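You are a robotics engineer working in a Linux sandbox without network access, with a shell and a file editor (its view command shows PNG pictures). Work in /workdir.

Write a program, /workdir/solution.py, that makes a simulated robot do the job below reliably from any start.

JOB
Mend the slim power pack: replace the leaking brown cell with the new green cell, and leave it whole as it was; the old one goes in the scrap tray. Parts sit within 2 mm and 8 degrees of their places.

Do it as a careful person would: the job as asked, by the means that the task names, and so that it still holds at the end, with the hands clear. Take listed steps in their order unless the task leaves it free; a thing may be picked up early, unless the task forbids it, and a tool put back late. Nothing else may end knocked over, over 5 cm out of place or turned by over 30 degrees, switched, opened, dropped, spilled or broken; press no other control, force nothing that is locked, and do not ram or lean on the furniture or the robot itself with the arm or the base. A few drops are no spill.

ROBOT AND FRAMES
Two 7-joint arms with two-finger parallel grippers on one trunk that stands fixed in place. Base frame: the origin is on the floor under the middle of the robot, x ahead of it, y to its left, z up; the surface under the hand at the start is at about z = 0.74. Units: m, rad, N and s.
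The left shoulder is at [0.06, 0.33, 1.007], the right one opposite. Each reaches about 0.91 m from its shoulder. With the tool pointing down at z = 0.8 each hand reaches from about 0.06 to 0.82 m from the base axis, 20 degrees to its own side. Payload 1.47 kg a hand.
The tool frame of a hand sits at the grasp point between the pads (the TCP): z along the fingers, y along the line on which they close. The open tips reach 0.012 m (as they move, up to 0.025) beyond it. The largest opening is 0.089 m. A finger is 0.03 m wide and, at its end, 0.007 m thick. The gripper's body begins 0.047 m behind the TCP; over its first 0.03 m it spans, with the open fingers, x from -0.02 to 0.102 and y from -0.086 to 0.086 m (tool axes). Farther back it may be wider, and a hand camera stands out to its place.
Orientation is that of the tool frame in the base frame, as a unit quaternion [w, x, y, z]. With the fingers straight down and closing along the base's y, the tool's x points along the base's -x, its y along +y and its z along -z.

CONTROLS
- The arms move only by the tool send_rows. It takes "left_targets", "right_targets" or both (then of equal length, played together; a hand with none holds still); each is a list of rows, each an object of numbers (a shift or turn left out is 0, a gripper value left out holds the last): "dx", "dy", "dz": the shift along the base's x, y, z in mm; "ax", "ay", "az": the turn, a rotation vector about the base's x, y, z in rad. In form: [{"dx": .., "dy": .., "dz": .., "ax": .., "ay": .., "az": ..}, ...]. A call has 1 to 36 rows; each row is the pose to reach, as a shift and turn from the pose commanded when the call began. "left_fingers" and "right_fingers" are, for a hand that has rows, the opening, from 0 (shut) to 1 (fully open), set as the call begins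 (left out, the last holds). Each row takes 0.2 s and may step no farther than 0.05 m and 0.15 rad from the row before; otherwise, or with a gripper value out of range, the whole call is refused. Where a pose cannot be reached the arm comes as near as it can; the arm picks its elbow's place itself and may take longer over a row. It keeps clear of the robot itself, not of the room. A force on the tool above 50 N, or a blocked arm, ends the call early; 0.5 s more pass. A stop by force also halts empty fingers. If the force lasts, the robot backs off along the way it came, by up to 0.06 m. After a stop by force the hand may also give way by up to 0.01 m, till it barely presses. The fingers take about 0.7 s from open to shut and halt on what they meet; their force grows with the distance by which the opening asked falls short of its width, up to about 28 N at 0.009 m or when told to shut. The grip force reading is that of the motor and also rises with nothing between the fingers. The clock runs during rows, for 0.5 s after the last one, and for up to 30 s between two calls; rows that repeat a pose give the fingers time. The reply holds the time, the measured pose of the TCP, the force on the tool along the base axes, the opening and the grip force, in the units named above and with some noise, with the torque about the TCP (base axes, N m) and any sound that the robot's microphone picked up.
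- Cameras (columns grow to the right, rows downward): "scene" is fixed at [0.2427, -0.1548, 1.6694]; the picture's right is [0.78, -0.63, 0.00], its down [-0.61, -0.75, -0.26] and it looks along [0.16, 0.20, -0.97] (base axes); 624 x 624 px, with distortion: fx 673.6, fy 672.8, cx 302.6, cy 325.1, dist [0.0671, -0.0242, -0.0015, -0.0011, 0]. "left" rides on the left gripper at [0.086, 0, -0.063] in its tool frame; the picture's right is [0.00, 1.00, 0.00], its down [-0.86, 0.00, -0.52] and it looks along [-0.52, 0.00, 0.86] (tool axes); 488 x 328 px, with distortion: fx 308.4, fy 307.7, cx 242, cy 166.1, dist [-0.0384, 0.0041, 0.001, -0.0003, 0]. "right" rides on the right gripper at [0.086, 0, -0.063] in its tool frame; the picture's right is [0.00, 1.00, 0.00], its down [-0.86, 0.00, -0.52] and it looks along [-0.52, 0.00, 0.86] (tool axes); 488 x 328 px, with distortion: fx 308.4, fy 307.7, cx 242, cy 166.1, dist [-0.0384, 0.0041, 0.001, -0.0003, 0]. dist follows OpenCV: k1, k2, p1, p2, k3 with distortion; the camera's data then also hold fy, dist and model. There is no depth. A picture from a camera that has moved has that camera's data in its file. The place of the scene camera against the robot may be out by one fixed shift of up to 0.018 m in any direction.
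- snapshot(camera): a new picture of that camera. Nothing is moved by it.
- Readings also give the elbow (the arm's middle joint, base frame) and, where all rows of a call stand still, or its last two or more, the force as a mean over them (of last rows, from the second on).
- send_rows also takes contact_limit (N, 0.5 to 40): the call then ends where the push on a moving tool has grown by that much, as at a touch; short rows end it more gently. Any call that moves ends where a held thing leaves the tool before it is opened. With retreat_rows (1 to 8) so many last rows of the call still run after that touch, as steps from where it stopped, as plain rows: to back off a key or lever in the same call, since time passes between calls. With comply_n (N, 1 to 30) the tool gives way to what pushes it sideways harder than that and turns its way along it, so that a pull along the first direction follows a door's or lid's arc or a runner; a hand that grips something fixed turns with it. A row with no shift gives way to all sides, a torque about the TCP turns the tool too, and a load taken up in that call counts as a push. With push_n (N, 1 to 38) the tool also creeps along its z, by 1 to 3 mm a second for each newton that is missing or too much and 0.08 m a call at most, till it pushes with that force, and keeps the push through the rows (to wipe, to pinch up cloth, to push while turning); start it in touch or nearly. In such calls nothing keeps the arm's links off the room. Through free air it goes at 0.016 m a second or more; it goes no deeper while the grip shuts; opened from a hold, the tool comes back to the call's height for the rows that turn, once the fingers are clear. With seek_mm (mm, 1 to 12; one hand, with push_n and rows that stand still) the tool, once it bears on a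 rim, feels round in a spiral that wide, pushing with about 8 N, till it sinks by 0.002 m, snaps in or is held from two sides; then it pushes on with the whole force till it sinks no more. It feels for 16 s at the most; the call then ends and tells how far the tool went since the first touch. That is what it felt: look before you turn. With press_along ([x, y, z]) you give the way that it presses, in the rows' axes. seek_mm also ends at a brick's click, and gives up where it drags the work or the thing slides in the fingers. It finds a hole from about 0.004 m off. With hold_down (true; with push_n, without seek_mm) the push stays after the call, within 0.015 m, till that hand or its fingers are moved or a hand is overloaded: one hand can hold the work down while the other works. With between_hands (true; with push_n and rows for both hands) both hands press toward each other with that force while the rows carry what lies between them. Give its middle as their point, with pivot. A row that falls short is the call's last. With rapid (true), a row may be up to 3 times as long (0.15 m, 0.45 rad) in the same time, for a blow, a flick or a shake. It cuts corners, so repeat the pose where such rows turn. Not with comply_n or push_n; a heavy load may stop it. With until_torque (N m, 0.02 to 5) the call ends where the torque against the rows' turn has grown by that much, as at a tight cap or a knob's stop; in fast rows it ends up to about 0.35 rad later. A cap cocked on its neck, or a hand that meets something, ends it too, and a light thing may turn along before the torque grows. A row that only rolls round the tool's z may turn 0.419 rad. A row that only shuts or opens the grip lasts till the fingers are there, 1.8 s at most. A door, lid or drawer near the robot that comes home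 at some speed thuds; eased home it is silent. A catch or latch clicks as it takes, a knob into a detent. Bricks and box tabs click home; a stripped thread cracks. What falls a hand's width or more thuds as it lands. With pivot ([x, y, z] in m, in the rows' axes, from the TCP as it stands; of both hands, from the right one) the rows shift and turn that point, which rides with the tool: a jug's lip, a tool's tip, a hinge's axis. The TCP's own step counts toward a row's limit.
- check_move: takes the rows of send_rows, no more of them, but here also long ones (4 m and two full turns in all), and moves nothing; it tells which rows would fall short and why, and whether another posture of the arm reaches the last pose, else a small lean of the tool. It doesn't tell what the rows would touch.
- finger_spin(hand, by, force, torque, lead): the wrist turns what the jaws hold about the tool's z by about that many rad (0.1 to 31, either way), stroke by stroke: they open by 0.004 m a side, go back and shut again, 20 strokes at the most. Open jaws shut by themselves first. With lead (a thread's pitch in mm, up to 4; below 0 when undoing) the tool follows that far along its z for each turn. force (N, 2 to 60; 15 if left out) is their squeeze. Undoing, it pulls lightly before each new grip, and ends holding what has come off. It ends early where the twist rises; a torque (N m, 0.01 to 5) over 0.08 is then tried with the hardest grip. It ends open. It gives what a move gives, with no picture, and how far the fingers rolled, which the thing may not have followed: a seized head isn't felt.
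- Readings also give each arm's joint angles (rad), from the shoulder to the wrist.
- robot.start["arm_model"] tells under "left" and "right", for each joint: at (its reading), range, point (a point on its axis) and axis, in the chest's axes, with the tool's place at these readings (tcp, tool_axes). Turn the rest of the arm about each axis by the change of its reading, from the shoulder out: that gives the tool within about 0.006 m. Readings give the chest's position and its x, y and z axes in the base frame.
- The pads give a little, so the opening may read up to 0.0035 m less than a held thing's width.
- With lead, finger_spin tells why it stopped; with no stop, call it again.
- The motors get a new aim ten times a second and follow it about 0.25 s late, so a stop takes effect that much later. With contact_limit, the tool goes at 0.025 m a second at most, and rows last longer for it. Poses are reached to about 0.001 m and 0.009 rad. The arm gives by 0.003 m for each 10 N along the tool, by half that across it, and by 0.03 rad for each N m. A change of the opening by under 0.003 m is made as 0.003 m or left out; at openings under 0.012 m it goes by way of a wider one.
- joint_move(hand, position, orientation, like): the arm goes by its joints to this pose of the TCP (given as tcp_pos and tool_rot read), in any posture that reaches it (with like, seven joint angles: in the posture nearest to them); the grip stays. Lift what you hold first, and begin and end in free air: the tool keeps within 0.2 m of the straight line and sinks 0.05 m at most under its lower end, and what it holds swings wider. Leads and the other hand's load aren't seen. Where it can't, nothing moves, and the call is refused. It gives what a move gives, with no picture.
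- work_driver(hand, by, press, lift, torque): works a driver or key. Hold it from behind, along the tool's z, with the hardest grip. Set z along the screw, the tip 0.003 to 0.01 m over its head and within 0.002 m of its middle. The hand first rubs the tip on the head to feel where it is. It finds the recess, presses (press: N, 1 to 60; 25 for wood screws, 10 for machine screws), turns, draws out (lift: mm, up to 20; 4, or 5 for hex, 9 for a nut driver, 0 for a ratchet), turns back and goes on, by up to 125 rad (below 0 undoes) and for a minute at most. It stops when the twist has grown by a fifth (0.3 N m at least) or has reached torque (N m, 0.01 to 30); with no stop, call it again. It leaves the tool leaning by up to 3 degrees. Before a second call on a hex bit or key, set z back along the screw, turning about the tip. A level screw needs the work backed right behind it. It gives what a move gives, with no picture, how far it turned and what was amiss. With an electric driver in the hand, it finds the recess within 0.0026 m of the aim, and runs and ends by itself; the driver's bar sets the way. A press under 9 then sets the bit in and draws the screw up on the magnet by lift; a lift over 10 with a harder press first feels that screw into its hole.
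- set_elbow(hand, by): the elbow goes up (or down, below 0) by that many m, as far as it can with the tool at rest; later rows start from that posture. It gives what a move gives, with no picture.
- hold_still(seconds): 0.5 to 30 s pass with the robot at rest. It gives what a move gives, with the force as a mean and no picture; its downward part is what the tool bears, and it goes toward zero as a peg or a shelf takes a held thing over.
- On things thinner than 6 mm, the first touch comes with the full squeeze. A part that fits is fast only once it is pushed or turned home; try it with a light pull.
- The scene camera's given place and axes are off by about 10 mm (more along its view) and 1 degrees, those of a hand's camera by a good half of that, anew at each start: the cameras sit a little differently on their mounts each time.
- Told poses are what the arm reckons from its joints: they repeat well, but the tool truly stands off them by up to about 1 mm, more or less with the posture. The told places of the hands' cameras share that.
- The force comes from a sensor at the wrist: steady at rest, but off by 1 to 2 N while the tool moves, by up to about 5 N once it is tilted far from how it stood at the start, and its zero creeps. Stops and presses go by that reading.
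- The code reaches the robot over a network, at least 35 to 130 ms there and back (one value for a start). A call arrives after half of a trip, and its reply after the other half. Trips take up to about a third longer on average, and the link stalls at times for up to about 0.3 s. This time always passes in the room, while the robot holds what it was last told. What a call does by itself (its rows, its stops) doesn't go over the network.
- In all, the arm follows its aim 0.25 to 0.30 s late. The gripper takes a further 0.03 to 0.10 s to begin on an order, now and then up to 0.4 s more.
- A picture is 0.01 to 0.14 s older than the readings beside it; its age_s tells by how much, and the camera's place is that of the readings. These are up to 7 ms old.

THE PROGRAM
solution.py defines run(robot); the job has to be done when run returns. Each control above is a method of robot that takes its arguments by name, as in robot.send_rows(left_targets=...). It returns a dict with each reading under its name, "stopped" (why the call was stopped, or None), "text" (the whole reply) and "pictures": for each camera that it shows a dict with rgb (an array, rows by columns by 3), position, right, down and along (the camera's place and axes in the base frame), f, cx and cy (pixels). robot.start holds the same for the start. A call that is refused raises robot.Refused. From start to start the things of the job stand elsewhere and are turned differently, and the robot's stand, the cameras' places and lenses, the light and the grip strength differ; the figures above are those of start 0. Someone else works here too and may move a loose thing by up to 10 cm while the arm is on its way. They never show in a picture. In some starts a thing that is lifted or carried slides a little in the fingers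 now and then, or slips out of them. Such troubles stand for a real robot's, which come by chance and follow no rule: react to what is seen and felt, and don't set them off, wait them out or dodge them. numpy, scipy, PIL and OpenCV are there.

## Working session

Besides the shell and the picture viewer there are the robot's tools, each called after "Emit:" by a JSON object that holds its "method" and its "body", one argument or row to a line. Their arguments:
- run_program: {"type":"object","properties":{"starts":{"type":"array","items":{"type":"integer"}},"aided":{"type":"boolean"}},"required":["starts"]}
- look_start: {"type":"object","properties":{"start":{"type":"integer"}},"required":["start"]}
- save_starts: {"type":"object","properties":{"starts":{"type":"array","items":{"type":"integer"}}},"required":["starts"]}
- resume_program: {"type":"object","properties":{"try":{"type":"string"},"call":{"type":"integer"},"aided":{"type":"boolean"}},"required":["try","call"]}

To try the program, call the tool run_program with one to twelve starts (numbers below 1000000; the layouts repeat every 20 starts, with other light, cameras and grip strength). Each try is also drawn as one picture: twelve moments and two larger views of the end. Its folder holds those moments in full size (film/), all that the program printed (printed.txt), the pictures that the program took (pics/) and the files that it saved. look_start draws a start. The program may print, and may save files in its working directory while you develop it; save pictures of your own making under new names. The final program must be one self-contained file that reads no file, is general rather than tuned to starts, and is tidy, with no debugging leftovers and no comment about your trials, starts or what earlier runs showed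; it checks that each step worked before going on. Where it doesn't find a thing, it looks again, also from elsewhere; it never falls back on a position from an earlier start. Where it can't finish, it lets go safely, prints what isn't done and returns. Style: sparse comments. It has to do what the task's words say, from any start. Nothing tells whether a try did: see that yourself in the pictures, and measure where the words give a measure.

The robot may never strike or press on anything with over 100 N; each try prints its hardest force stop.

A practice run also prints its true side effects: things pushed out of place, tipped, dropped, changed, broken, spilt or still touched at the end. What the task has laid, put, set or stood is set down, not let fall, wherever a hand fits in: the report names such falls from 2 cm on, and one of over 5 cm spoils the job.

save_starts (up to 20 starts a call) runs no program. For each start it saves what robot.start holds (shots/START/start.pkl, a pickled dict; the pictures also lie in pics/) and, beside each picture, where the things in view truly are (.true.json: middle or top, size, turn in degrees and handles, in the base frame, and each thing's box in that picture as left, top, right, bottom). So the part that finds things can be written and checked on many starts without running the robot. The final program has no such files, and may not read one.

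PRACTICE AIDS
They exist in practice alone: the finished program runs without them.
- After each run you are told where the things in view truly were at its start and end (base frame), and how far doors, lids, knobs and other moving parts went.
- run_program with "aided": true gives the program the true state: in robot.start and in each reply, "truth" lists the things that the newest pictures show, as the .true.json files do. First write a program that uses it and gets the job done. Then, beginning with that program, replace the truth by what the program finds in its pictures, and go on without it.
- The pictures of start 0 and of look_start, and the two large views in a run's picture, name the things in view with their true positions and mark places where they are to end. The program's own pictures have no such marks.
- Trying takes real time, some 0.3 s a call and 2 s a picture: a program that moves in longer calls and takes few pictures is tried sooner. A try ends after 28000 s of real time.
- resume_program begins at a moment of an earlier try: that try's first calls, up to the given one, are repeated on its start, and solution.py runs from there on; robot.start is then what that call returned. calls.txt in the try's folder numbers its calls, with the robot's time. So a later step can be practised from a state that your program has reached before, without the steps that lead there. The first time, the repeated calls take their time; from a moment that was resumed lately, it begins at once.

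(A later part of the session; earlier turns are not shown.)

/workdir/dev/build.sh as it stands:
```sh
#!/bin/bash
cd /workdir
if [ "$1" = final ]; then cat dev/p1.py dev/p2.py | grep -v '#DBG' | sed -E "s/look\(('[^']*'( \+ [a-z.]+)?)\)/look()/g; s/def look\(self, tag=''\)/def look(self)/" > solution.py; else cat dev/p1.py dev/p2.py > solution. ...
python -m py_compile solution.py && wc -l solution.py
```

```bash
cd /workdir; sed -n 431,900p dev/p2.py
```

```text
            self.holder.go(raised(self.holder.aim, 0.03), shift(*0.04 * self.pack[:2, 0], 0.15) @ self.holder.aim)
        if not near(self.holder.aim, HOLDER_HOME, 0.02, 0.1):
            self.holder.travel(HOLDER_HOME, gap=0.066)

    def awkwardness(self, pack):
        """How far the two hands would be from an easy reach, with room to the leaflet, for a pack that lay so."""
        work, hold = pack @ shift(-0.025, 0, 0.01) @ slant(0.05), pack @ HEAD_GRIP
        return self.hand.strain(work) + self.holder.strain(hold) + 2 * max(0, 0.025 - self.bench.clearance([work, hold], 0.066))

    def slide_pack(self, ways, *ignored):
        """Slide the pack by its head along the first of these ways (lists of poses) that is bare and in reach."""
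        self.put_aside()
        self.rise()
        grip = shift(0.044, 0, 0.013) @ slant(0.054)
        self.hand.travel(raised(self.pack @ grip, 0.04), self.pack @ grip, gap=0.066)
        self.check_pack('slide')
        way = next((way for way in ways if all(self.is_bare(pose, PACK_HALF + [0.008, 0.015], "pack", *ignored) for pose in way)
                    and self.hand.route(*(pose @ grip for pose in way))), None)
        if way is not None:
            note('slide', six(inv(self.pack) @ way[-1]), self.awkwardness(way[-1]) / MM)  #DBG
            self.hand.settle(raised(self.pack @ grip, 0.018))
            if self.hand.lower(self.pack @ grip) > 3 * MM:
                raise Trouble("the fingers met something beside the pack")
            self.hand.fingers(0)
            if abs(self.hand.gap - 0.053) > 0.004:
                raise Trouble("the fingers missed the pack")
            self.hand.go(*(raised(pose @ grip, MM) for pose in way), way[-1] @ grip, step=0.005, contact_limit=8)
            self.pack, self.slid = at_height(level(self.hand.pose @ inv(grip)), self.table), True
            self.hand.fingers(0.066)
            self.hand.go(raised(self.hand.aim, 0.04), step=0.01, rest=2)
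        self.check_pack('slid')

    def straight_way(self, move):
        return [shift(*move[:2] * share) @ self.pack @ turn(z=move[2] * share) for share in np.linspace(0, 1, 7)]

    def slides(self):
        """Ways for the pack to go, short ones that end within easy reach first."""
        moves = np.mgrid[-0.12:0.13:0.02, -0.12:0.13:0.02, -0.75:0.8:0.25].reshape(3, -1).T
        ways = [self.straight_way(move) for move in moves]
        costs = [self.awkwardness(way[-1]) for way in ways] + 0.2 * norm(moves * [1, 1, 0.08], axis=1)
        return [ways[i] for i in np.argsort(costs)]

    def bring_pack_in_reach(self, strict=False):
        now = self.awkwardness(self.pack)
        note('awkward', now / MM)  #DBG
        if now > (0.015 if strict else 0.056):
            self.slide_pack(way for way in self.slides() if self.awkwardness(way[-1]) < 0.7 * now)

    def slide_pack_from(self, part):
        """Slide the pack away from a part that lies against it; one that leans on it comes down flat."""
        footprint = apply(level(part.pose), mesh(*(np.linspace(-h, h, 7) for h in part.half), 0))

        def gaps(way):
            return np.array([(abs(apply(inv(pose), footprint)[..., :2]) - PACK_HALF).max(-1).min() for pose in way])

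        ways = (way for way in self.slides() if abs(wrap(yaw_of(way[-1]) - yaw_of(way[0]))) < 0.3)
        self.slide_pack((way for way in ways if gaps(way)[-1] > 0.024 and np.diff(gaps(way)).min() > -0.3 * MM), part)
        part.pose = at_height(level(part.pose), self.table + part.height)

    def return_pack(self):
        if self.slid and not near(self.pack, self.place, 0.025, 15 * DEG):
            move = np.r_[(self.place - self.pack)[:2, 3], wrap(yaw_of(self.place) - yaw_of(self.pack))]
            self.slide_pack(self.straight_way(move * share) for share in (1, 0.85, 0.7))

    def against_pack(self, part):
        """Whether a loose part leans on the pack, or lies too close to it for the fingers."""
        pose = inv(self.pack) @ level(part.pose)
        if abs(pose[0, 3]) < PACK_HALF[0] and abs(pose[1, 3]) < (0.012 if part is self.cover else 0.024):
            return False
        sides = np.outer([-1, 1], part.width / 2 + np.array([0.004, 0.014])).ravel()
        return within(apply(part.pose, mesh(np.linspace(-0.025, 0.025, 5), sides, 0)), self.pack, PACK_HALF + MM).any()

    def drag_clear(self, part, way):
        """Draw a part out on to the bare table with the shut fingers on its top; a cell goes along its axis."""
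        start, steps = level(part.pose) @ way, np.arange(-0.1, 0.101, 0.01)
        tip = shift(z=part.height if part.is_cell else 0) @ leaning(0) @ shift(z=-tip_reach(0))
        moves = mesh(steps, [0] if part.is_cell else steps, 0).reshape(-1, 3)
        for move in sorted(moves[norm(moves, axis=1) > 0.025], key=norm):
            goal = start @ shift(*move)
            if (self.is_bare(goal, part.half + [0.008, 0.022], part)
                    and self.hand.reach(raised(start @ tip, 0.025), start @ tip, goal @ tip, gap=0)):
                if self.hand.lower(raised(start @ tip, -0.006), 0.012, 2) > MM:
                    note('drag', part.name, move / MM, (self.hand.pose - start @ tip)[2, 3] / MM)  #DBG
                    self.hand.go(at_height(goal @ tip, self.hand.aim[2, 3]), step=4 * MM, push_n=3)
                    self.hand.aim, part.pose = self.hand.pose, goal @ way
                self.hand.go(raised(self.hand.aim, 0.008), step=2 * MM, rest=0)
                return

    def lies_flat(self, part):
        return near(part.pose, at_height(level(part.pose), self.table + part.height), 2.5 * MM, 5 * DEG)

    def make_room(self, part, way):
        """See that the fingers have room beside a loose part; gives the turn of the hand against it."""
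        if part.pose[2, 3] < self.table + part.height - 5 * MM:
            raise Trouble(f"the {part.name} lies upside down")
        low = part.pose[2, 3] < self.table + part.height + 2.5 * MM
        if part.misses % 3 == 2 and self.lies_flat(part) and part is not self.clamp:
            self.drag_clear(part, way)
        elif (low or part.misses % 3 == 2) and self.against_pack(part):
            self.slide_pack_from(part)
        else:
            return way
        return self.locate(part)

    def take(self, part, way=None):
        """Take hold of a part, wherever it is, and lift it to the carrying height."""
        if self.held is not part:
            if part.seated:
                way = np.eye(4)
                self.hover_over_seat(part, part.seat)
            else:
                way = self.make_room(part, self.locate(part) if way is None else way)
                sideways, upward, angle = self.off_seat(part)
                if part is not self.clamp and sideways < 3.5 * MM and upward < 8 * MM and angle < 8 * DEG:
                    way = np.eye(4)
                    self.hover_over_seat(part, inv(self.pack) @ part.pose)
            along = (0, 0.008, -0.008)[part.misses % 3] if part.is_cell and not self.holding else 0
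            tilt = rotvec(inv(level(part.pose)) @ part.pose)
            pose = level(part.pose) @ turn(*tilt * min(1, 32 * DEG / (norm(tilt) + 1e-9)))
            grip, up = pose @ way @ shift(along) @ part.grip @ slant(part.width), pose[:3, 2]
            short = 0.028
            if not self.hand.go(raised(grip, 0.028, up), gap=self.opening(part), rest=2, contact_limit=8):
                self.hand.settle(raised(grip, 0.018, up))
                short = self.hand.lower(grip, 7 * MM, up=up)
            note('short', short / MM)  #DBG
            part.misses += 1
            if short > (4.5 if part is self.clamp else 6.5) * MM:
                raise Trouble(f"the fingers met something beside the {part.name}")
            self.hand.fingers(0)
            note('grip', part.name, self.hand.gap / MM, np.array(self.hand.read('ft_force')), self.hand.read('grasp_force'))  #DBG
            part.seated = False
            if abs(self.hand.gap + 0.5 * MM - part.width) > 3 * MM:
                raise Trouble(f"the fingers missed the {part.name}")
            self.held, part.misses, part.snapped = part, 0, False
            self.taken = self.in_hand = inv(self.hand.pose) @ part.pose
            self.hand.go(raised(self.hand.aim, 0.012), step=1.5 * MM)
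        self.feel_held()
        self.hand.go(raised(self.hand.aim, max(0, self.carry_height() - part.pose[2, 3])), step=0.01, rest=2)
        self.see_held(self.look('lifted'))

    def hover_over_seat(self, part, place):
        """Hold the pack, and see that the part is at that place in it."""
        self.hold_pack()
        self.hand.travel(at_height(self.pack @ place @ part.grip, self.table + 0.04) @ slant(part.width), gap=part.width + 0.012)
        shot = self.check_pack('over ' + part.name)
        part.pose = self.pack @ place
        pose, share = fit([shot], part.shape, part.pose, (3, 3, 0.5, 0.3, 0.3, 3))
        note('  fit', part.name, six(inv(part.pose) @ pose), 'share', share * 100, looks_right(shot, part.shape, pose), self.err(part.name, pose))  #DBG
        if share < 0.45 or not near(pose, part.pose, 3.5 * MM, 5 * DEG):
            part.seated = False
            raise Trouble(f"the {part.name} is not in its place in the pack")

    def feel_held(self):
        part = self.held
        if self.hand.gap < part.width - 5 * MM:
            self.held = None
            part.pose = at_height(level(self.hand.pose @ self.in_hand), self.table + part.height)
            raise Trouble(f"the {part.name} slipped out of the fingers")
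        part.pose = self.hand.pose @ self.in_hand

    def see_held(self, shot):
        """Measure how the part sits between the fingers; it may have slid down."""
        self.feel_held()
        part, pose = self.held, shot.tool @ self.taken
        if part.is_cell:
            fits = [fit([shot], part.shape, pose, (4, 1, 0.4, 0.3, 0.7, 1))]
        else:
            along = 2
            if part is self.cover and self.off_seat(part)[0] < 0.012:
                # Over its seat the cover's front edge runs together with the head's.
                pose, along = pose @ shift((inv(self.taken) @ self.in_hand)[0, 3]), 0.03
            fits = [fit([shot], part.shape, raised(pose, -i * 4 * MM), (along, 0.7, 2.5, 0.3, 1.2, 1), (6, 3, 2.5)) for i in range(3)]
        pose, share = fits[np.argmax([share - 0.03 * i for i, (_, share) in enumerate(fits)])]
        note('  held', part.name, six(inv(shot.tool @ self.taken) @ pose), share * 100, self.err(part.name, pose))  #DBG
        part.pose, self.in_hand = pose, inv(shot.tool) @ pose

    def carry(self, pose):
        self.feel_held()
        self.hand.travel(at_height(pose, self.carry_height()) @ inv(self.in_hand), pose @ inv(self.in_hand), step=0.03)
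        self.feel_held()

    def set_down(self, pose, slack, opening):
        """Lower the part until it touches, and let go if it is no more than slack above the pose."""
        part = self.held
        self.hand.lower(raised(pose, -3 * MM) @ inv(self.in_hand), min(slack + 3 * MM, 12 * MM), 2.5)
        self.feel_held()
        note('set down', part.name, (part.pose - pose)[2, 3] / MM)  #DBG
        if (part.pose - pose)[2, 3] > slack:
            self.see_held(self.look('high'))
        if (part.pose - pose)[2, 3] > slack:
            self.hand.go(raised(self.hand.aim, 0.008), step=2 * MM)
            raise Trouble(f"the {part.name} came down on something")
        self.let_go(opening)

    def let_go(self, opening):
        self.held.pose = level(self.hand.pose @ self.in_hand)
        self.held = None
        self.hand.fingers(opening)
        self.hand.go(raised(self.hand.aim, 0.015), step=0.005, rest=0)
        self.rise()

    def bare_spots(self, part):
        """Places near the held part where it has room and can be taken up again, best first."""
        x, y, _ = (inv(self.pack) @ part.pose)[:3, 3]
        spots = mesh(np.arange(-0.3, 0.011 if self.holding else 0.3, 0.01), np.arange(-0.3, 0.301, 0.01), part.height).reshape(-1, 3)
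        grip, given = part.grip @ slant(OPEN), []
        spots = sorted(spots, key=lambda spot: np.hypot(spot[0] - x, spot[1] - y) + 4 * self.hand.strain(self.pack @ shift(*spot) @ grip))
        for margin in ([0.02, 0.03], [0.01, 0.02])[:1 if self.holding else 2]:
            for spot in spots:
                pose = self.pack @ shift(*spot)
                if any(norm(spot - other) < 0.05 for other in given) or not self.is_bare(pose, part.half + margin, part):
                    continue
                if not self.is_keyed(part) and self.in_hand[0, 0] < 0:
                    pose = pose @ HALF_TURN
                if self.bench.clearance([pose @ inv(self.in_hand), pose @ grip], OPEN) > 0.025:
                    given.append(spot)
                    yield pose

    def put_aside(self):
        """Lay the held part on the bare table, the right way round for the pack."""
        part = self.held
        if part is None:
            return
        for pose in self.bare_spots(part):
            tool = pose @ inv(self.in_hand)
            back = [raised(tool, CARRY), self.hand.aim] if self.holding else []
            if self.hand.route(raised(tool, CARRY), tool, *back) is not None:
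                note('spot', (inv(self.pack) @ pose)[:3, 3] / MM)  #DBG
                self.carry(pose)
                self.see_held(self.look('aside'))
                try:
                    return self.set_down(pose, 6 * MM, part.width + 0.01)
                except Trouble:
                    self.bench.free &= ~within(self.bench.grid, pose, part.half)
                    raise
        raise (Trouble if self.holding else OutOfReach)(f"there is no room to set the {part.name} down")

    def insert(self, rim, slack, ahead):
        """Bring the held part over its seat, by pictures that show both, and lower it past the rim; each try aims a little aside."""
        part = self.held
        if self.in_hand[0, 0] < 0:
            if self.is_keyed(part):
                raise OutOfReach(f"the {part.name} cannot be taken the right way round")
            self.taken, self.in_hand = self.taken @ HALF_TURN, self.in_hand @ HALF_TURN
        x, y = ((0, 0), (0, 0), (-1, 0), (1, 0), (0, -1), (0, 1))[part.tries % 6]
        seat, hover = part.seat @ shift(ahead + x * MM, y * MM), rim + 5 * MM
        self.carry(self.pack @ seat)
        self.see_held(self.check_pack('line up ' + part.name))
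        self.hand.go(raised(self.pack @ seat, hover) @ inv(self.in_hand), step=0.005, rest=2, contact_limit=4)
        self.see_held(self.check_pack('line up ' + part.name))
        self.hand.settle(raised(self.pack @ seat, hover) @ inv(self.in_hand))
        part.tries += 1
        if part is self.cover and not self.hand.go(raised(self.pack @ seat, 0.0105) @ inv(self.in_hand), step=2 * MM, contact_limit=2.5):
            # Half way down, its rear wall is drawn up against the pack's.
            self.hand.go(raised(self.pack @ part.seat @ shift(2 * MM), 0.0105) @ inv(self.in_hand), step=MM)
            seat = part.seat @ shift(MM)
        self.set_down(self.pack @ seat, slack, part.width + (3.6 * MM if part.is_cell else 0.01))

    def press(self, part, slack):
        """Press a part home with shut fingers, and listen for its snap."""
        tool = self.pack @ part.seat @ shift(z=part.height if part.is_cell else 0) @ leaning(0) @ shift(z=-tip_reach(0))
        self.hand.travel(raised(tool, 0.035), tool, gap=0)
        self.hand.settle(raised(tool, slack + 4 * MM))
        self.sounds.clear()
        touched = self.hand.go(raised(tool, -5 * MM), step=1.2 * MM, contact_limit=4)
        note('touch', (self.hand.pose - tool)[2, 3] / MM)  #DBG
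        entered = touched and (self.hand.pose - tool)[2, 3] < (6.5 if part.is_cell else 3.2) * MM
        for force in ((19, 30) if part.is_cell else (26, 34)) if entered else ():
            self.hand.go(raised(tool, -0.024), step=1.2 * MM, rest=0, contact_limit=force)
            note('pressed', six(inv(tool) @ self.hand.pose), self.sounds)  #DBG
            if any("snap" in sound or "click" in sound for sound in self.sounds):
                part.snapped = True
                break
        self.hand.go(raised(self.hand.aim, 0.04), step=0.01)

    # The steps

    def get_bearings(self):
        self.free_pack()
        shots = self.survey()
        self.open_shots = shots + [Shot(self.robot.start["pictures"]["left"], shots[0].tool, OPEN, LENS)]
        self.lens = calibrate(self.open_shots)[0]
        for shot in shots:
            shot.mount(self.lens)
        self.bench = Bench(shots, self.table)
        for part in (self.new, self.tray):
            part.pose = self.search(part, shots)
        self.pack = next((pack for pack in (find_pack(shot, self.table, self.bench.open_table) for shot in shots) if pack is not None), None)
        if self.pack is None:
            self.find_the_pack()

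    def measure_pack(self):
        views = []
        for x, y, z, yaw in ((-20, 0, 110, 0), (0, 40, 60, -20), (0, -40, 60, 20), (20, 0, 42, 0), (-22, 0, 42, 0)):
            if any(self.hand.reach(self.pack @ flat(x * MM, s * y * MM, z * MM, s * yaw * DEG) @ slant(OPEN), gap=OPEN) for s in (1, 0)):
                shot = self.check_pack('cal')
                views.append((shot, *marks_seen(shot, self.pack)))
        if len(views) < 3:
            raise OutOfReach("the pack is out of reach")
        lens, pack, miss = calibrate(self.open_shots + [view[0] for view in views], views, self.pack)
        if miss > 1.2:
            raise Trouble("the camera's views of the pack do not agree")
        self.lens, self.table, self.working = lens, pack[2, 3], True
        self.pack = self.place = pack
        self.bench.free |= within(self.bench.grid, pack, PACK_HALF + 0.022)

    def remove(self, part):
        self.take(part)
        self.put_aside()

    def tell_cells_apart(self):
        self.hand.travel(self.pack @ shift(-0.035, 0, 0.045) @ slant(OPEN), gap=0.05)
        shot = self.check_pack('cells')
        body = mesh(np.arange(-0.02, 0.012, MM), [-0.004, 0.004], 0.007)
        seats = [shift(-16.5 * MM, side * 12.55 * MM, 12 * MM) for side in (-1, 1)]
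        green = [np.median(shot.colours(apply(self.pack @ seat, body)) @ GREEN) for seat in seats]
        note('green', np.array(green) * 100)  #DBG
        if max(green) < 0.15 or min(green) > 0.4 * max(green):
            raise Trouble("the pack does not show one green and one brown cell")
        self.old.seat = self.new.seat = seats[np.argmin(green)]
        self.old.seated = True

    def see_tray(self, shot):
        pose, share = fit([shot], tray_shape, self.tray.pose, (5, 5, 0.5, 0.3, 0.3, 5), (14, 6, 2.5))
        note('  tray', six(inv(self.tray.pose) @ pose)[[0, 1, 5]], share * 100, self.err('tray', pose))  #DBG
        if share < 0.6 or not looks_right(shot, tray_shape, pose):
            self.find(self.tray)
            raise Trouble("the tray has moved")
        self.tray.pose = level(pose)

    def old_cell_in_tray(self):
        self.free_pack()
        self.rise()
        views = [flat(*self.tray.pose[:2, 3], self.table + 0.08, yaw) @ shift(-0.05) @ slant(OPEN) for yaw in (heading(self.hand.aim), -90 * DEG)]
        if not any(self.hand.reach(view, gap=OPEN) for view in views):
            raise OutOfReach("the tray is out of reach")
        shot = self.look('in tray')
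        self.see_tray(shot)
        _, g, b = shot.colours(apply(self.tray.pose, mesh(np.arange(-50, 51), np.arange(-35, 36), -18) * MM)).reshape(-1, 3).T
        note('  brown', ((g < 0.75 * np.median(g)) & (b > 0.52 * g)).sum())  #DBG
        return ((g < 0.75 * np.median(g)) & (b > 0.52 * g)).sum() > 200

    def scrap_old_cell(self):
        old, tray = self.old, self.tray
        if tray.pose is None:
            self.find(tray)
        if self.held is None and not old.seated and norm((old.pose - tray.pose)[:2, 3]) < 0.1 and self.old_cell_in_tray():
            return
        self.take(old)
        self.free_pack()
        now = yaw_of(old.pose) - yaw_of(tray.pose)
        for yaw in sorted(np.arange(0, 360, 30) * DEG, key=lambda yaw: abs(wrap(yaw - now)) + 3 * np.sin(yaw) ** 2):
            tool = at_height(tray.pose, self.table + 0.012) @ turn(z=yaw) @ inv(self.in_hand)
            if self.hand.route(raised(tool, CARRY), tool) is not None:
                break
        self.carry(at_height(tray.pose, self.table + 0.012) @ turn(z=yaw))
        shot = self.look('tray')
        self.see_held(shot)
        self.see_tray(shot)
        self.hand.go(at_height(tray.pose, self.carry_height()) @ turn(z=yaw) @ inv(self.in_hand))
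        self.set_down(at_height(tray.pose, self.table + 0.012) @ turn(z=yaw), 8 * MM, 0.026)
        if not self.old_cell_in_tray():
            raise Trouble("the old cell does not show in the tray")

    def rests_in_seat(self, part, slack):
        sideways, upward, angle = self.off_seat(part)
        note('  off seat', sideways / MM, upward / MM, angle / DEG)  #DBG
        return sideways < 2.5 * MM and upward < slack and angle < 4.5 * DEG

    def is_home(self, part):
        part.seated = self.rests_in_seat(part, 2.8 * MM) and (part.snapped or part is self.clamp)
        return part.seated

    def install(self, part):
        rim, slack, ahead = np.multiply({self.new: (13.5, 11, 0.8), self.clamp: (7.5, 2.8, 0), self.cover: (17, 3.5, -1.2)}[part], MM)
        self.put_aside()
        way = self.locate(part)
        if self.is_home(part):
            return
        # After a mishap, start afresh from the flat table, with the clamp under the cover checked.
        if part.begun and not self.lies_flat(part):
            self.take(part, way)
            self.put_aside()
            way = None
        if part.begun and part is self.cover:
            self.install(self.clamp)
            way = None
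        part.begun = True
        self.take(part, way)
        if self.is_keyed(part) and self.in_hand[0, 0] < 0:
            self.put_aside()
            self.take(part)
        self.insert(rim, slack, ahead)
        self.locate(part)
        if part is not self.clamp and self.rests_in_seat(part, slack):
            self.press(part, slack)
            part.pose = self.pack @ part.seat
            self.locate(part)
        if not self.is_home(part):
            raise Trouble(f"the {part.name} did not go home")

    def recover(self, trouble):
        """Bring both hands to where a step can begin again."""
        if self.held and self.hand.gap < self.held.width - 5 * MM:
            self.held.pose = at_height(level(self.hand.pose @ self.in_hand), self.table + self.held.height)
            self.held = None
        if self.held is None:
            if self.hand.read("grasp_force") > 8 and self.hand.gap > 3 * MM:
                self.hand.fingers(self.hand.gap + 0.005)
            self.rise()
        self.free_pack()
        if isinstance(trouble, OutOfReach):
            with suppress(Trouble):
                self.put_aside()
            self.hand.unwind()
        if self.working:
            self.bring_pack_in_reach(isinstance(trouble, OutOfReach))

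    def attempt(self, step):
        """Run a step until it works; gives the last trouble if it never does."""
        last = None
        for _ in range(12):
            try:
                if last:
                    self.recover(last)
                step()
                return None
            except (Trouble, self.robot.Refused) as trouble:
                note('TROUBLE', trouble, [(t['name'][-5:], t.get('centre'), t['yaw'], t.get('tilt')) for t in getattr(self, 'truth', None) or [] if t['name'] in ('slim power pack', 'cell cover', 'cell clamp', 'leaking brown cell', 'green cell')]); print(LOG[-1].split('[')[0][8:50], self.state['t']) if _ < 4 else 0  #DBG
                last = trouble
        return last

    def let_go_here(self):
        if self.held:
            self.hand.lower(at_height(self.hand.aim, self.table), 0.02)
            self.let_go(self.held.width + 0.01)

    def withdraw(self):
        self.free_pack()
        self.hand.go(at_height(self.hand.aim, max(self.hand.aim[2, 3], self.table + 0.16)))

    def run(self):
        steps = [("find the things", self.get_bearings),
                 ("measure the pack", self.measure_pack),
                 ("bring the pack within reach", self.bring_pack_in_reach),
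                 ("take the cover off", lambda: self.remove(self.cover)),
                 ("take the clamp out", lambda: self.remove(self.clamp)),
                 ("tell the cells apart", self.tell_cells_apart),
                 ("put the old cell in the scrap tray", self.scrap_old_cell),
                 ("fit the new cell", lambda: self.install(self.new)),
                 ("put the clamp back", lambda: self.install(self.clamp)),
                 ("put the cover back", lambda: self.install(self.cover))]
        for i, (name, step) in enumerate(steps):
            note('==', name)  #DBG
            trouble = self.attempt(step)
            if trouble:
                print(f"Stopped because {trouble}. Not done: {'; '.join(name for name, _ in steps[i:])}.")
                break
        else:
            print("The pack is mended and the old cell is in the scrap tray.")
        self.working = False
        for step in (self.put_aside, self.let_go_here, self.return_pack, self.withdraw):
            self.attempt(step)


def run(robot):
    job = Job(robot)  #DBG
    try: return job.run()  #DBG
    except Exception: import traceback; note(traceback.format_exc()); return print(LOG[-1][-400:])  #DBG
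    finally: pickle.dump(job.dump, open('data.pkl', 'wb')); open('log.txt', 'w').write('\n'.join(LOG) + '\n')  #DBG
```

```bash
cd /workdir; dev/build.sh; cat dev/lg.sh; cat dev/chaos.py; ls runs/039; grep -c . runs/039/*/log.txt
```

```text
1406 solution.py
#!/bin/bash
# lg.sh run from-pattern lines [width]
sed -n "/$2/,\$p" /workdir/runs/$1/log.txt | sed -E 's/ q357.*//; s/ gap [0-9.]+$//; s/, / /g; s/left hand would fall short: //; s/ \(1 is at the shoulder\)//' | cut -c1-${4:-150} | head -${3:-60}

import random, zlib
_send = Job.send
def _chaos(self, **call):
    if not hasattr(self, 'rng'):
        self.rng = random.Random(zlib.crc32(self.robot.start['pictures']['left']['rgb'].tobytes()) + SEED); self.plan = None; self.last = None; self.drops = {}
    rows, part = call.get('left_targets'), self.held
    if part is not self.last:
        self.last = part
        key = part and (part.name, self.new.seat is None)
        self.plan = None
        if part and part.name in WHO and key not in self.drops:
            self.drops[key] = 1
            if self.rng.random() < PROB: self.plan = (self.rng.choice(DIST), (self.hand.aim @ self.in_hand)[2, 3] + self.rng.uniform(0.006, 0.022))
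    if self.plan and rows and part.seat is not None:
        P0 = (self.hand.aim @ self.in_hand)[:3, 3]; S = (self.pack @ part.seat)[:3, 3]; prev = np.zeros(6); new = []
        for r in rows:
            v = np.array([r[k] for k in ('dx', 'dy', 'dz', 'ax', 'ay', 'az')])
            for s in np.linspace(0.1, 1, 10):
                u = prev + s * (v - prev); P = P0 + u[:3] * MM; d = norm((P - S)[:2])
                if abs(d - self.plan[0] * MM) < 0.004 and P[2] > self.plan[1] and norm(u[:3]) > 0.5:
                    self.plan = None
                    call['left_targets'] = new + [dict(zip(('dx', 'dy', 'dz', 'ax', 'ay', 'az'), map(float, u)))]
                    _send(self, **call)
                    _send(self, left_targets=[{'dx': 0}] * 1, left_fingers=min(1, (part.width + 0.006) / OPEN))
                    _send(self, left_targets=[{'dx': 0}] * 1, left_fingers=0)
                    self.state['stopped'] = 'the held thing left the tool'
                    note('CHAOS drop', part.name, (inv(self.pack @ part.seat) @ shift(*P))[:3, 3] / MM); print(LOG[-1])
                    return self.state
            prev = v; new.append(r)
    return _send(self, **call)
Job.send = _chaosls: cannot access 'runs/039': No such file or directory
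grep: runs/039/*/log.txt: No such file or directory
```

Emit:
{"method": "run_program", "body": {
  "starts": [52,53,54,55,56,57,58,59],
  "aided": true
}}

```text
start 52: the program ran to its end; ended at 347 s after 248 calls; force stops 0; side effects: none; picture: runs/040_start52/film.png
truly, at the start (base frame, m): slim power pack middle [0.349, 0.156, 0.753], turned -34.0 degrees; green cell middle [0.44, 0.025, 0.748], turned -109.0 degrees; cell cover middle [0.335, 0.166, 0.757], turned -34.0 degrees; w scrap top [0.452, -0.086, 0.744], turned 151.0 degrees; scrap tray middle [0.452, -0.086, 0.755], turned 151.0 degrees; black charging insert middle [0.425, 0.405, 0.756], turned -107.0 degrees; leaflet middle [0.727, -0.029, 0.873], turned -100.0 degrees; brass thumb nut middle [0.535, 0.418, 0.755], turned 90.0 degrees; brass thumb nut middle [0.535, 0.472, 0.755], turned 90.0 degrees; red mains insert middle [0.425, 0.49, 0.756], turned -102.0 degrees; cell rest middle [0.475, 0.15, 0.75], turned -90.0 degrees; nut board middle [0.535, 0.445, 0.747], turned -90.0 degrees
truly, at the end (base frame, m): slim power pack middle [0.373, 0.093, 0.753], turned -77.0 degrees; cell cover middle [0.369, 0.11, 0.757], turned -77.0 degrees; leaking brown cell middle [0.45, -0.089, 0.752], turned -29.0 degrees; w scrap top [0.452, -0.086, 0.744], turned 151.0 degrees; cell rest middle [0.475, 0.15, 0.75], turned -90.0 degrees; scrap tray middle [0.452, -0.086, 0.755], turned 151.0 degrees; leaflet middle [0.727, -0.029, 0.873], turned -100.0 degrees; black charging insert middle [0.425, 0.405, 0.756], turned -107.0 degrees; brass thumb nut middle [0.535, 0.418, 0.755], turned 90.0 degrees
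The pack is mended and the old cell is in the scrap tray.

start 53: the program ran to its end; ended at 302 s after 228 calls; force stops 0; side effects: none; picture: runs/040_start53/film.png
truly, at the start (base frame, m): slim power pack middle [0.467, -0.014, 0.753], turned -134.0 degrees; green cell middle [0.523, 0.261, 0.748], turned 150.0 degrees; cell cover middle [0.48, -0.001, 0.757], turned -134.0 degrees; w scrap top [0.439, -0.157, 0.744], turned -168.0 degrees; scrap tray middle [0.439, -0.157, 0.755], turned -168.0 degrees; cell rest middle [0.464, 0.118, 0.75], turned -78.0 degrees; leaflet middle [0.7, -0.062, 0.873], turned -93.0 degrees; black charging insert middle [0.375, 0.405, 0.756], turned -107.0 degrees; brass thumb nut middle [0.485, 0.418, 0.755], turned 90.0 degrees; nut board middle [0.485, 0.445, 0.747], turned -90.0 degrees
truly, at the end (base frame, m): slim power pack middle [0.469, -0.019, 0.753], turned -134.0 degrees; cell cover middle [0.481, -0.006, 0.757], turned -134.0 degrees; leaking brown cell middle [0.438, -0.154, 0.752], turned -168.0 degrees; w scrap top [0.439, -0.157, 0.744], turned -168.0 degrees; cell rest middle [0.464, 0.118, 0.75], turned -78.0 degrees; scrap tray middle [0.439, -0.157, 0.755], turned -168.0 degrees; leaflet middle [0.7, -0.062, 0.873], turned -93.0 degrees; ink refill middle [0.405, -0.6, 0.797], turned -90.0 degrees; refill board middle [0.405, -0.63, 0.757], turned -90.0 degrees; ballpoint barrel middle [0.425, -0.8, 0.793], turned -90.0 degrees; brass thumb nut middle [0.485, 0.418, 0.755], turned 90.0 degrees; black charging insert middle [0.375, 0.405, 0.756], turned -107.0 degrees
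The pack is mended and the old cell is in the scrap tray.

start 54: the program ran to its end; ended at 314 s after 241 calls; force stops 0; side effects: none; picture: runs/040_start54/film.png
truly, at the start (base frame, m): slim power pack middle [0.427, -0.109, 0.753], turned -100.0 degrees; green cell middle [0.359, 0.095, 0.748], turned 123.0 degrees; cell cover middle [0.43, -0.092, 0.757], turned -100.0 degrees; w scrap top [0.425, -0.29, 0.744], turned -90.0 degrees; scrap tray middle [0.425, -0.29, 0.755], turned -90.0 degrees; cell rest middle [0.425, 0.15, 0.75], turned -90.0 degrees; leaflet middle [0.627, -0.012, 0.873], turned -89.0 degrees; ink refill middle [0.405, -0.6, 0.797], turned -90.0 degrees; refill board middle [0.405, -0.63, 0.757], turned -90.0 degrees; refill spring middle [0.405, -0.66, 0.754], turned -90.0 degrees
truly, at the end (base frame, m): slim power pack middle [0.431, -0.113, 0.753], turned -100.0 degrees; cell cover middle [0.434, -0.096, 0.757], turned -100.0 degrees; leaking brown cell middle [0.423, -0.29, 0.752], turned -89.0 degrees; w scrap top [0.425, -0.29, 0.744], turned -90.0 degrees; leaflet middle [0.627, -0.012, 0.873], turned -89.0 degrees; scrap tray middle [0.425, -0.29, 0.755], turned -90.0 degrees; cell rest middle [0.425, 0.15, 0.75], turned -90.0 degrees; ballpoint barrel middle [0.425, -0.8, 0.793], turned -90.0 degrees
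The pack is mended and the old cell is in the scrap tray.

start 55: the program ran to its end; ended at 305 s after 230 calls; force stops 0; side effects: none; picture: runs/040_start55/film.png
truly, at the start (base frame, m): slim power pack middle [0.549, 0.057, 0.753], turned -140.0 degrees; green cell middle [0.493, 0.342, 0.748], turned -23.0 degrees; cell cover middle [0.562, 0.069, 0.757], turned -140.0 degrees; w scrap top [0.525, -0.19, 0.744], turned -90.0 degrees; cell rest middle [0.525, 0.25, 0.75], turned -90.0 degrees; scrap tray middle [0.525, -0.19, 0.755], turned -90.0 degrees; leaflet middle [0.749, 0.053, 0.873], turned -87.0 degrees; black charging insert middle [0.475, 0.505, 0.756], turned -107.0 degrees; ink refill middle [0.505, -0.5, 0.797], turned -90.0 degrees
truly, at the end (base frame, m): slim power pack middle [0.55, 0.055, 0.753], turned -141.0 degrees; cell cover middle [0.564, 0.066, 0.757], turned -141.0 degrees; leaking brown cell middle [0.53, -0.19, 0.752], turned -91.0 degrees; w scrap top [0.525, -0.19, 0.744], turned -90.0 degrees; leaflet middle [0.749, 0.053, 0.873], turned -87.0 degrees; cell rest middle [0.525, 0.25, 0.75], turned -90.0 degrees; scrap tray middle [0.525, -0.19, 0.755], turned -90.0 degrees
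The pack is mended and the old cell is in the scrap tray.

start 56: the program ran to its end; ended at 309 s after 238 calls; force stops 0; side effects: none; picture: runs/040_start56/film.png
truly, at the start (base frame, m): slim power pack middle [0.468, -0.108, 0.753], turned -117.0 degrees; green cell middle [0.459, 0.058, 0.748], turned -53.0 degrees; cell cover middle [0.476, -0.092, 0.757], turned -117.0 degrees; w scrap top [0.425, -0.29, 0.744], turned -90.0 degrees; scrap tray middle [0.425, -0.29, 0.755], turned -90.0 degrees; cell rest middle [0.425, 0.15, 0.75], turned -90.0 degrees; leaflet middle [0.653, -0.083, 0.873], turned -96.0 degrees; refill board middle [0.405, -0.63, 0.757], turned -90.0 degrees
truly, at the end (base frame, m): slim power pack middle [0.474, -0.114, 0.753], turned -118.0 degrees; cell cover middle [0.482, -0.099, 0.757], turned -118.0 degrees; leaking brown cell middle [0.428, -0.29, 0.752], turned -90.0 degrees; w scrap top [0.425, -0.29, 0.744], turned -90.0 degrees; leaflet middle [0.653, -0.083, 0.873], turned -96.0 degrees; scrap tray middle [0.425, -0.29, 0.755], turned -90.0 degrees; cell rest middle [0.425, 0.15, 0.75], turned -90.0 degrees
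The pack is mended and the old cell is in the scrap tray.

start 57: the program ran to its end; ended at 423 s after 310 calls; force stops 0; side effects: none; picture: runs/040_start57/film.png
truly, at the start (base frame, m): slim power pack middle [0.405, -0.042, 0.753], turned -44.0 degrees; green cell middle [0.559, 0.232, 0.748], turned -80.0 degrees; cell cover middle [0.392, -0.03, 0.757], turned -44.0 degrees; w scrap top [0.475, -0.24, 0.744], turned -90.0 degrees; scrap tray middle [0.475, -0.24, 0.755], turned -90.0 degrees; ink refill middle [0.455, -0.55, 0.797], turned -90.0 degrees; leaflet middle [0.64, -0.076, 0.873], turned -91.0 degrees; cell rest middle [0.475, 0.2, 0.75], turned -90.0 degrees; refill board middle [0.455, -0.58, 0.757], turned -90.0 degrees
truly, at the end (base frame, m): slim power pack middle [0.411, -0.044, 0.753], turned -44.0 degrees; cell cover middle [0.399, -0.032, 0.757], turned -44.0 degrees; leaking brown cell middle [0.473, -0.24, 0.752], turned -90.0 degrees; w scrap top [0.475, -0.24, 0.744], turned -90.0 degrees; leaflet middle [0.64, -0.076, 0.873], turned -91.0 degrees; scrap tray middle [0.475, -0.24, 0.755], turned -90.0 degrees; cell rest middle [0.475, 0.2, 0.75], turned -90.0 degrees
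the cover did not go home  301.4
The pack is mended and the old cell is in the scrap tray.

start 58: the program ran to its end; ended at 354 s after 260 calls; force stops 0; side effects: none; picture: runs/040_start58/film.png
truly, at the start (base frame, m): slim power pack middle [0.404, 0.108, 0.753], turned -68.0 degrees; green cell middle [0.246, 0.162, 0.748], turned -61.0 degrees; cell cover middle [0.397, 0.124, 0.757], turned -68.0 degrees; w scrap top [0.476, -0.036, 0.744], turned 89.0 degrees; scrap tray middle [0.476, -0.036, 0.755], turned 89.0 degrees; black charging insert middle [0.375, 0.505, 0.756], turned -107.0 degrees; cell rest middle [0.292, 0.161, 0.75], turned -85.0 degrees; brass thumb nut middle [0.485, 0.518, 0.755], turned 90.0 degrees; leaflet middle [0.714, -0.053, 0.873], turned -90.0 degrees; nut board middle [0.485, 0.545, 0.747], turned -90.0 degrees; brass thumb nut middle [0.485, 0.572, 0.755], turned 90.0 degrees; red mains insert middle [0.375, 0.59, 0.756], turned -102.0 degrees
truly, at the end (base frame, m): slim power pack middle [0.408, 0.104, 0.753], turned -68.0 degrees; cell cover middle [0.401, 0.12, 0.757], turned -68.0 degrees; leaking brown cell middle [0.473, -0.036, 0.752], turned -91.0 degrees; w scrap top [0.476, -0.036, 0.744], turned 89.0 degrees; cell rest middle [0.292, 0.161, 0.75], turned -85.0 degrees; scrap tray middle [0.476, -0.036, 0.755], turned 89.0 degrees; ink refill middle [0.405, -0.5, 0.797], turned -90.0 degrees; refill board middle [0.405, -0.53, 0.757], turned -90.0 degrees; leaflet middle [0.714, -0.053, 0.873], turned -90.0 degrees; black charging insert middle [0.375, 0.505, 0.756], turned -107.0 degrees; brass thumb nut middle [0.485, 0.518, 0.755], turned 90.0 degrees
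The pack is mended and the old cell is in the scrap tray.

start 59: the program ran to its end; ended at 349 s after 264 calls; force stops 0; side effects: none; picture: runs/040_start59/film.png
truly, at the start (base frame, m): slim power pack middle [0.631, 0.079, 0.753], turned -66.0 degrees; green cell middle [0.399, 0.281, 0.748], turned 176.0 degrees; cell cover middle [0.624, 0.094, 0.757], turned -66.0 degrees; w scrap top [0.611, -0.082, 0.744], turned -160.0 degrees; scrap tray middle [0.611, -0.082, 0.755], turned -160.0 degrees; cell rest middle [0.409, 0.2, 0.75], turned -123.0 degrees; black charging insert middle [0.475, 0.455, 0.756], turned -107.0 degrees; leaflet middle [0.82, -0.081, 0.873], turned -92.0 degrees; brass thumb nut middle [0.585, 0.468, 0.755], turned 90.0 degrees; red mains insert middle [0.475, 0.54, 0.756], turned -102.0 degrees
truly, at the end (base frame, m): slim power pack middle [0.632, 0.079, 0.753], turned -66.0 degrees; cell cover middle [0.625, 0.095, 0.757], turned -66.0 degrees; leaking brown cell middle [0.613, -0.084, 0.752], turned -131.0 degrees; w scrap top [0.611, -0.082, 0.744], turned -160.0 degrees; scrap tray middle [0.611, -0.082, 0.755], turned -160.0 degrees; leaflet middle [0.82, -0.081, 0.873], turned -92.0 degrees; cell rest middle [0.409, 0.2, 0.75], turned -123.0 degrees
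The pack is mended and the old cell is in the scrap tray.
```

```bash
cd /workdir; grep -n -i 'slide\|awkward\|TROUBLE\|no route' runs/040_start52/log.txt | cut -c1-200; tail -12 runs/040_start52/log.txt | cut -c1-200; echo; dev/lg.sh 040_start57 '== put the cover back' 110 170
```

```text
25:awkward 139.9
26:#9 slide t 58.3 gap 66.1 q357 [-1.4 1.3 -1.3]
28:slide [50.0 -38.4 0.0 0.0 0.0 -43.0] 39.6
171:#49 slide t 344.9 gap 66.1 q357 [-1.6 0.4 -1.2]
   heard: snap
 stop left touch's [-0.5 0.4 2.1]
pressed [0.1 -0.8 0.3 0.0 -0.2 0.1] ['heard: snap']
#47 aside cover t 339.6 gap 88.8 q357 [-0.8 0.1 -1.1]
#48 above cover t 341.4 gap 84.0 q357 [-1.3 0.3 -1.2]
  pack [0.5 0.4 -0.1] 6 err [-0.4, -0.4, 0.5, -0.2] tilt 0
  pinpoint cover share 100.0 z 7.4 tilt [-0.3 0.4] err [0.6, -0.2, 0.4, -0.3] tilt 0
  off seat 0.6 0.4 0.5
#49 slide t 344.9 gap 66.1 q357 [-1.6 0.4 -1.2]
  pack [0.2 0.2 -0.1] 6 err [-0.2, -0.2, 0.5, -0.3] tilt 0
#50 slid t 344.9 gap 66.1 q357 [-1.6 0.4 -1.2]
  pack [0.0 -0.1 0.1] 6 err [-0.2, -0.3, 0.5, -0.2] tilt 0

== put the cover back
#38 aside cover t 263.4
#39 above cover t 265.2
  pinpoint cover share 93.8 z 0.2 tilt [0.8 -1.3] err [0.0 0.5 0.8 0.2] tilt 0
  off seat 88.2 -6.9 0.7
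short 0.7
grip cover 54.0 [-0.1 -0.4 -0.1] 27.8
#40 lifted t 278.4
  held cover [-0.1 0.7 0.0 0.0 -0.1 0.1] 63.1 err [0.3 0.2 -0.3 0.5] tilt 0
#41 line up cover t 281.9
  pack [-0.1 -0.4 0.0] 6 err [1.0 0.5 1.1 -0.4] tilt 0
  held cover [-0.1 0.7 0.0 0.0 -0.1 0.1] 49.2 err [0.5 0.6 0.4 -0.3] tilt 0
#42 line up cover t 284.4
  pack [-0.3 0.1 -0.1] 6 err [0.7 0.6 1.1 -0.5] tilt 0
  held cover [-0.1 0.7 0.0 0.0 -0.1 0.0] 41.5 err [0.3 0.8 0.6 -0.4] tilt 0
 stop left touch's [0.4 -0.6 0.6]
set down cover 1.0
#43 aside cover t 299.5
#44 above cover t 301.4
  pack [1.4 0.1 0.2] 6 err [0.6 0.7 1.1 -0.3] tilt 0
  pinpoint cover share 92.3 z 8.1 tilt [-4.8 0.7] err [1.0 0.7 0.7 -0.7] tilt 0
  off seat 0.5 1.1 4.9
  off seat 0.5 1.1 4.9
TROUBLE the cover did not go home [(' pack' [0.408 -0.042 0.753] -44.0 0) (' cell' [0.388 -0.04 0.752] -45.0 2) ('cover' [0.396 -0.03 0.758] -44.0 0)]
awkward 27.7
#45 aside cover t 305.6
#46 above cover t 307.7
  pack [-0.0 0.0 0.0] 6 err [0.6 0.7 1.1 -0.3] tilt 0
  pinpoint cover share 88.7 z 8.0 tilt [-4.9 1.0] err [1.0 0.7 0.6 -0.5] tilt 0
  off seat 0.5 1.0 5.0
#47 before holder t 311.0
  pack [0.1 0.1 -0.1] 6 err [0.6 0.8 1.1 -0.3] tilt 0
#48 holder above t 317.5
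  pack [0.0 -0.1 0.0] 6 err [0.6 0.8 1.1 -0.3] tilt 0
holder gap 54.0 [0.6 0.3 0.2]
#49 over cover t 326.1
  pack [-0.5 0.8 0.6] 6 err [0.8 0.8 1.1 0.2] tilt 0
  fit cover [0.2 0.8 0.1 0.0 -0.1 0.0] share 100.0 True err [1.4 1.4 0.6 0.0] tilt 0
short 0.4
grip cover 54.8 [0.6 -0.8 2.5] 28.2
#50 lifted t 339.9
  held cover [0.0 0.7 -0.5 0.0 -0.4 -0.7] 51.5 err [1.4 1.1 0.1 -0.7] tilt 0
spot [-30.0 90.0 20.0]
#51 aside t 342.6
  held cover [-1.1 0.2 -0.4 0.0 -0.2 0.2] 63.1 err [0.6 0.8 -0.2 0.4] tilt 5
 stop left touch's [0.0 -0.3 0.1]
set down cover 1.7
#52 aside clamp t 362.9
#53 above clamp t 364.7
  pack [0.2 -0.5 -0.2] 6 err [1.0 0.3 1.1 0.1] tilt 0
  pinpoint clamp share 100.0 z 14.0 tilt [-0.1 -1.0] err [0.9 0.2 2.2 0.3] tilt 0
  off seat 0.9 1.3 1.0
#54 aside cover t 368.3
#55 above cover t 370.3
  pinpoint cover share 88.2 z -0.7 tilt [0.8 -0.0] err [1.0 0.2 -0.1 -0.6] tilt 0
short 0.5
grip cover 54.0 [0.2 -0.5 0.0] 27.7
#56 lifted t 383.4
  held cover [-0.3 0.1 -0.1 0.0 -0.3 0.0] 65.2 err [0.1 0.7 0.0 -0.4] tilt 0
#57 line up cover t 386.1
  pack [-0.0 0.1 0.1] 6 err [0.9 0.4 1.1 0.1] tilt 0
  held cover [-0.3 0.1 0.0 0.0 -0.1 0.1] 43.9 err [0.1 0.3 0.5 0.4] tilt 0
#58 line up cover t 387.9
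  pack [-0.3 0.1 0.0] 6 err [0.6 0.5 1.1 0.2] tilt 0
  held cover [-0.3 0.1 0.1 0.0 -0.1 0.0] 43.9 err [-0.4 0.4 -0.3 -0.1] tilt 0
 stop left touch's [0.3 -0.4 0.0]
set down cover 1.0
#59 aside cover t 402.7
#60 above cover t 404.5
  pack [1.6 0.2 -0.4] 6 err [0.8 0.7 1.1 -0.2] tilt 0
  pinpoint cover share 94.3 z 8.5 tilt [0.8 1.0] err [1.6 -0.0 1.1 -0.2] tilt 0
  off seat 0.9 1.5 1.3
 stop left touch's [0.7 -0.2 0.3]
touch 1.0
   heard: snap
 stop left touch's [1.3 0.1 1.3]
pressed [2.0 0.4 -0.1 0.2 0.4 -0.1] ['heard: snap']
 miss left [-1.9 0.8 1.0 -0.0 -0.1 0.0]
#61 aside cover t 419.3
#62 above cover t 421.1
  pack [3.1 -0.6 0.3] 6 err [1.1 0.1 1.1 0.0] tilt 0
  pinpoint cover share 98.0 z 7.6 tilt [0.8 -0.2] err [1.5 -0.3 1.2 -0.0] tilt 0
  off seat 0.5 0.6 0.9
```

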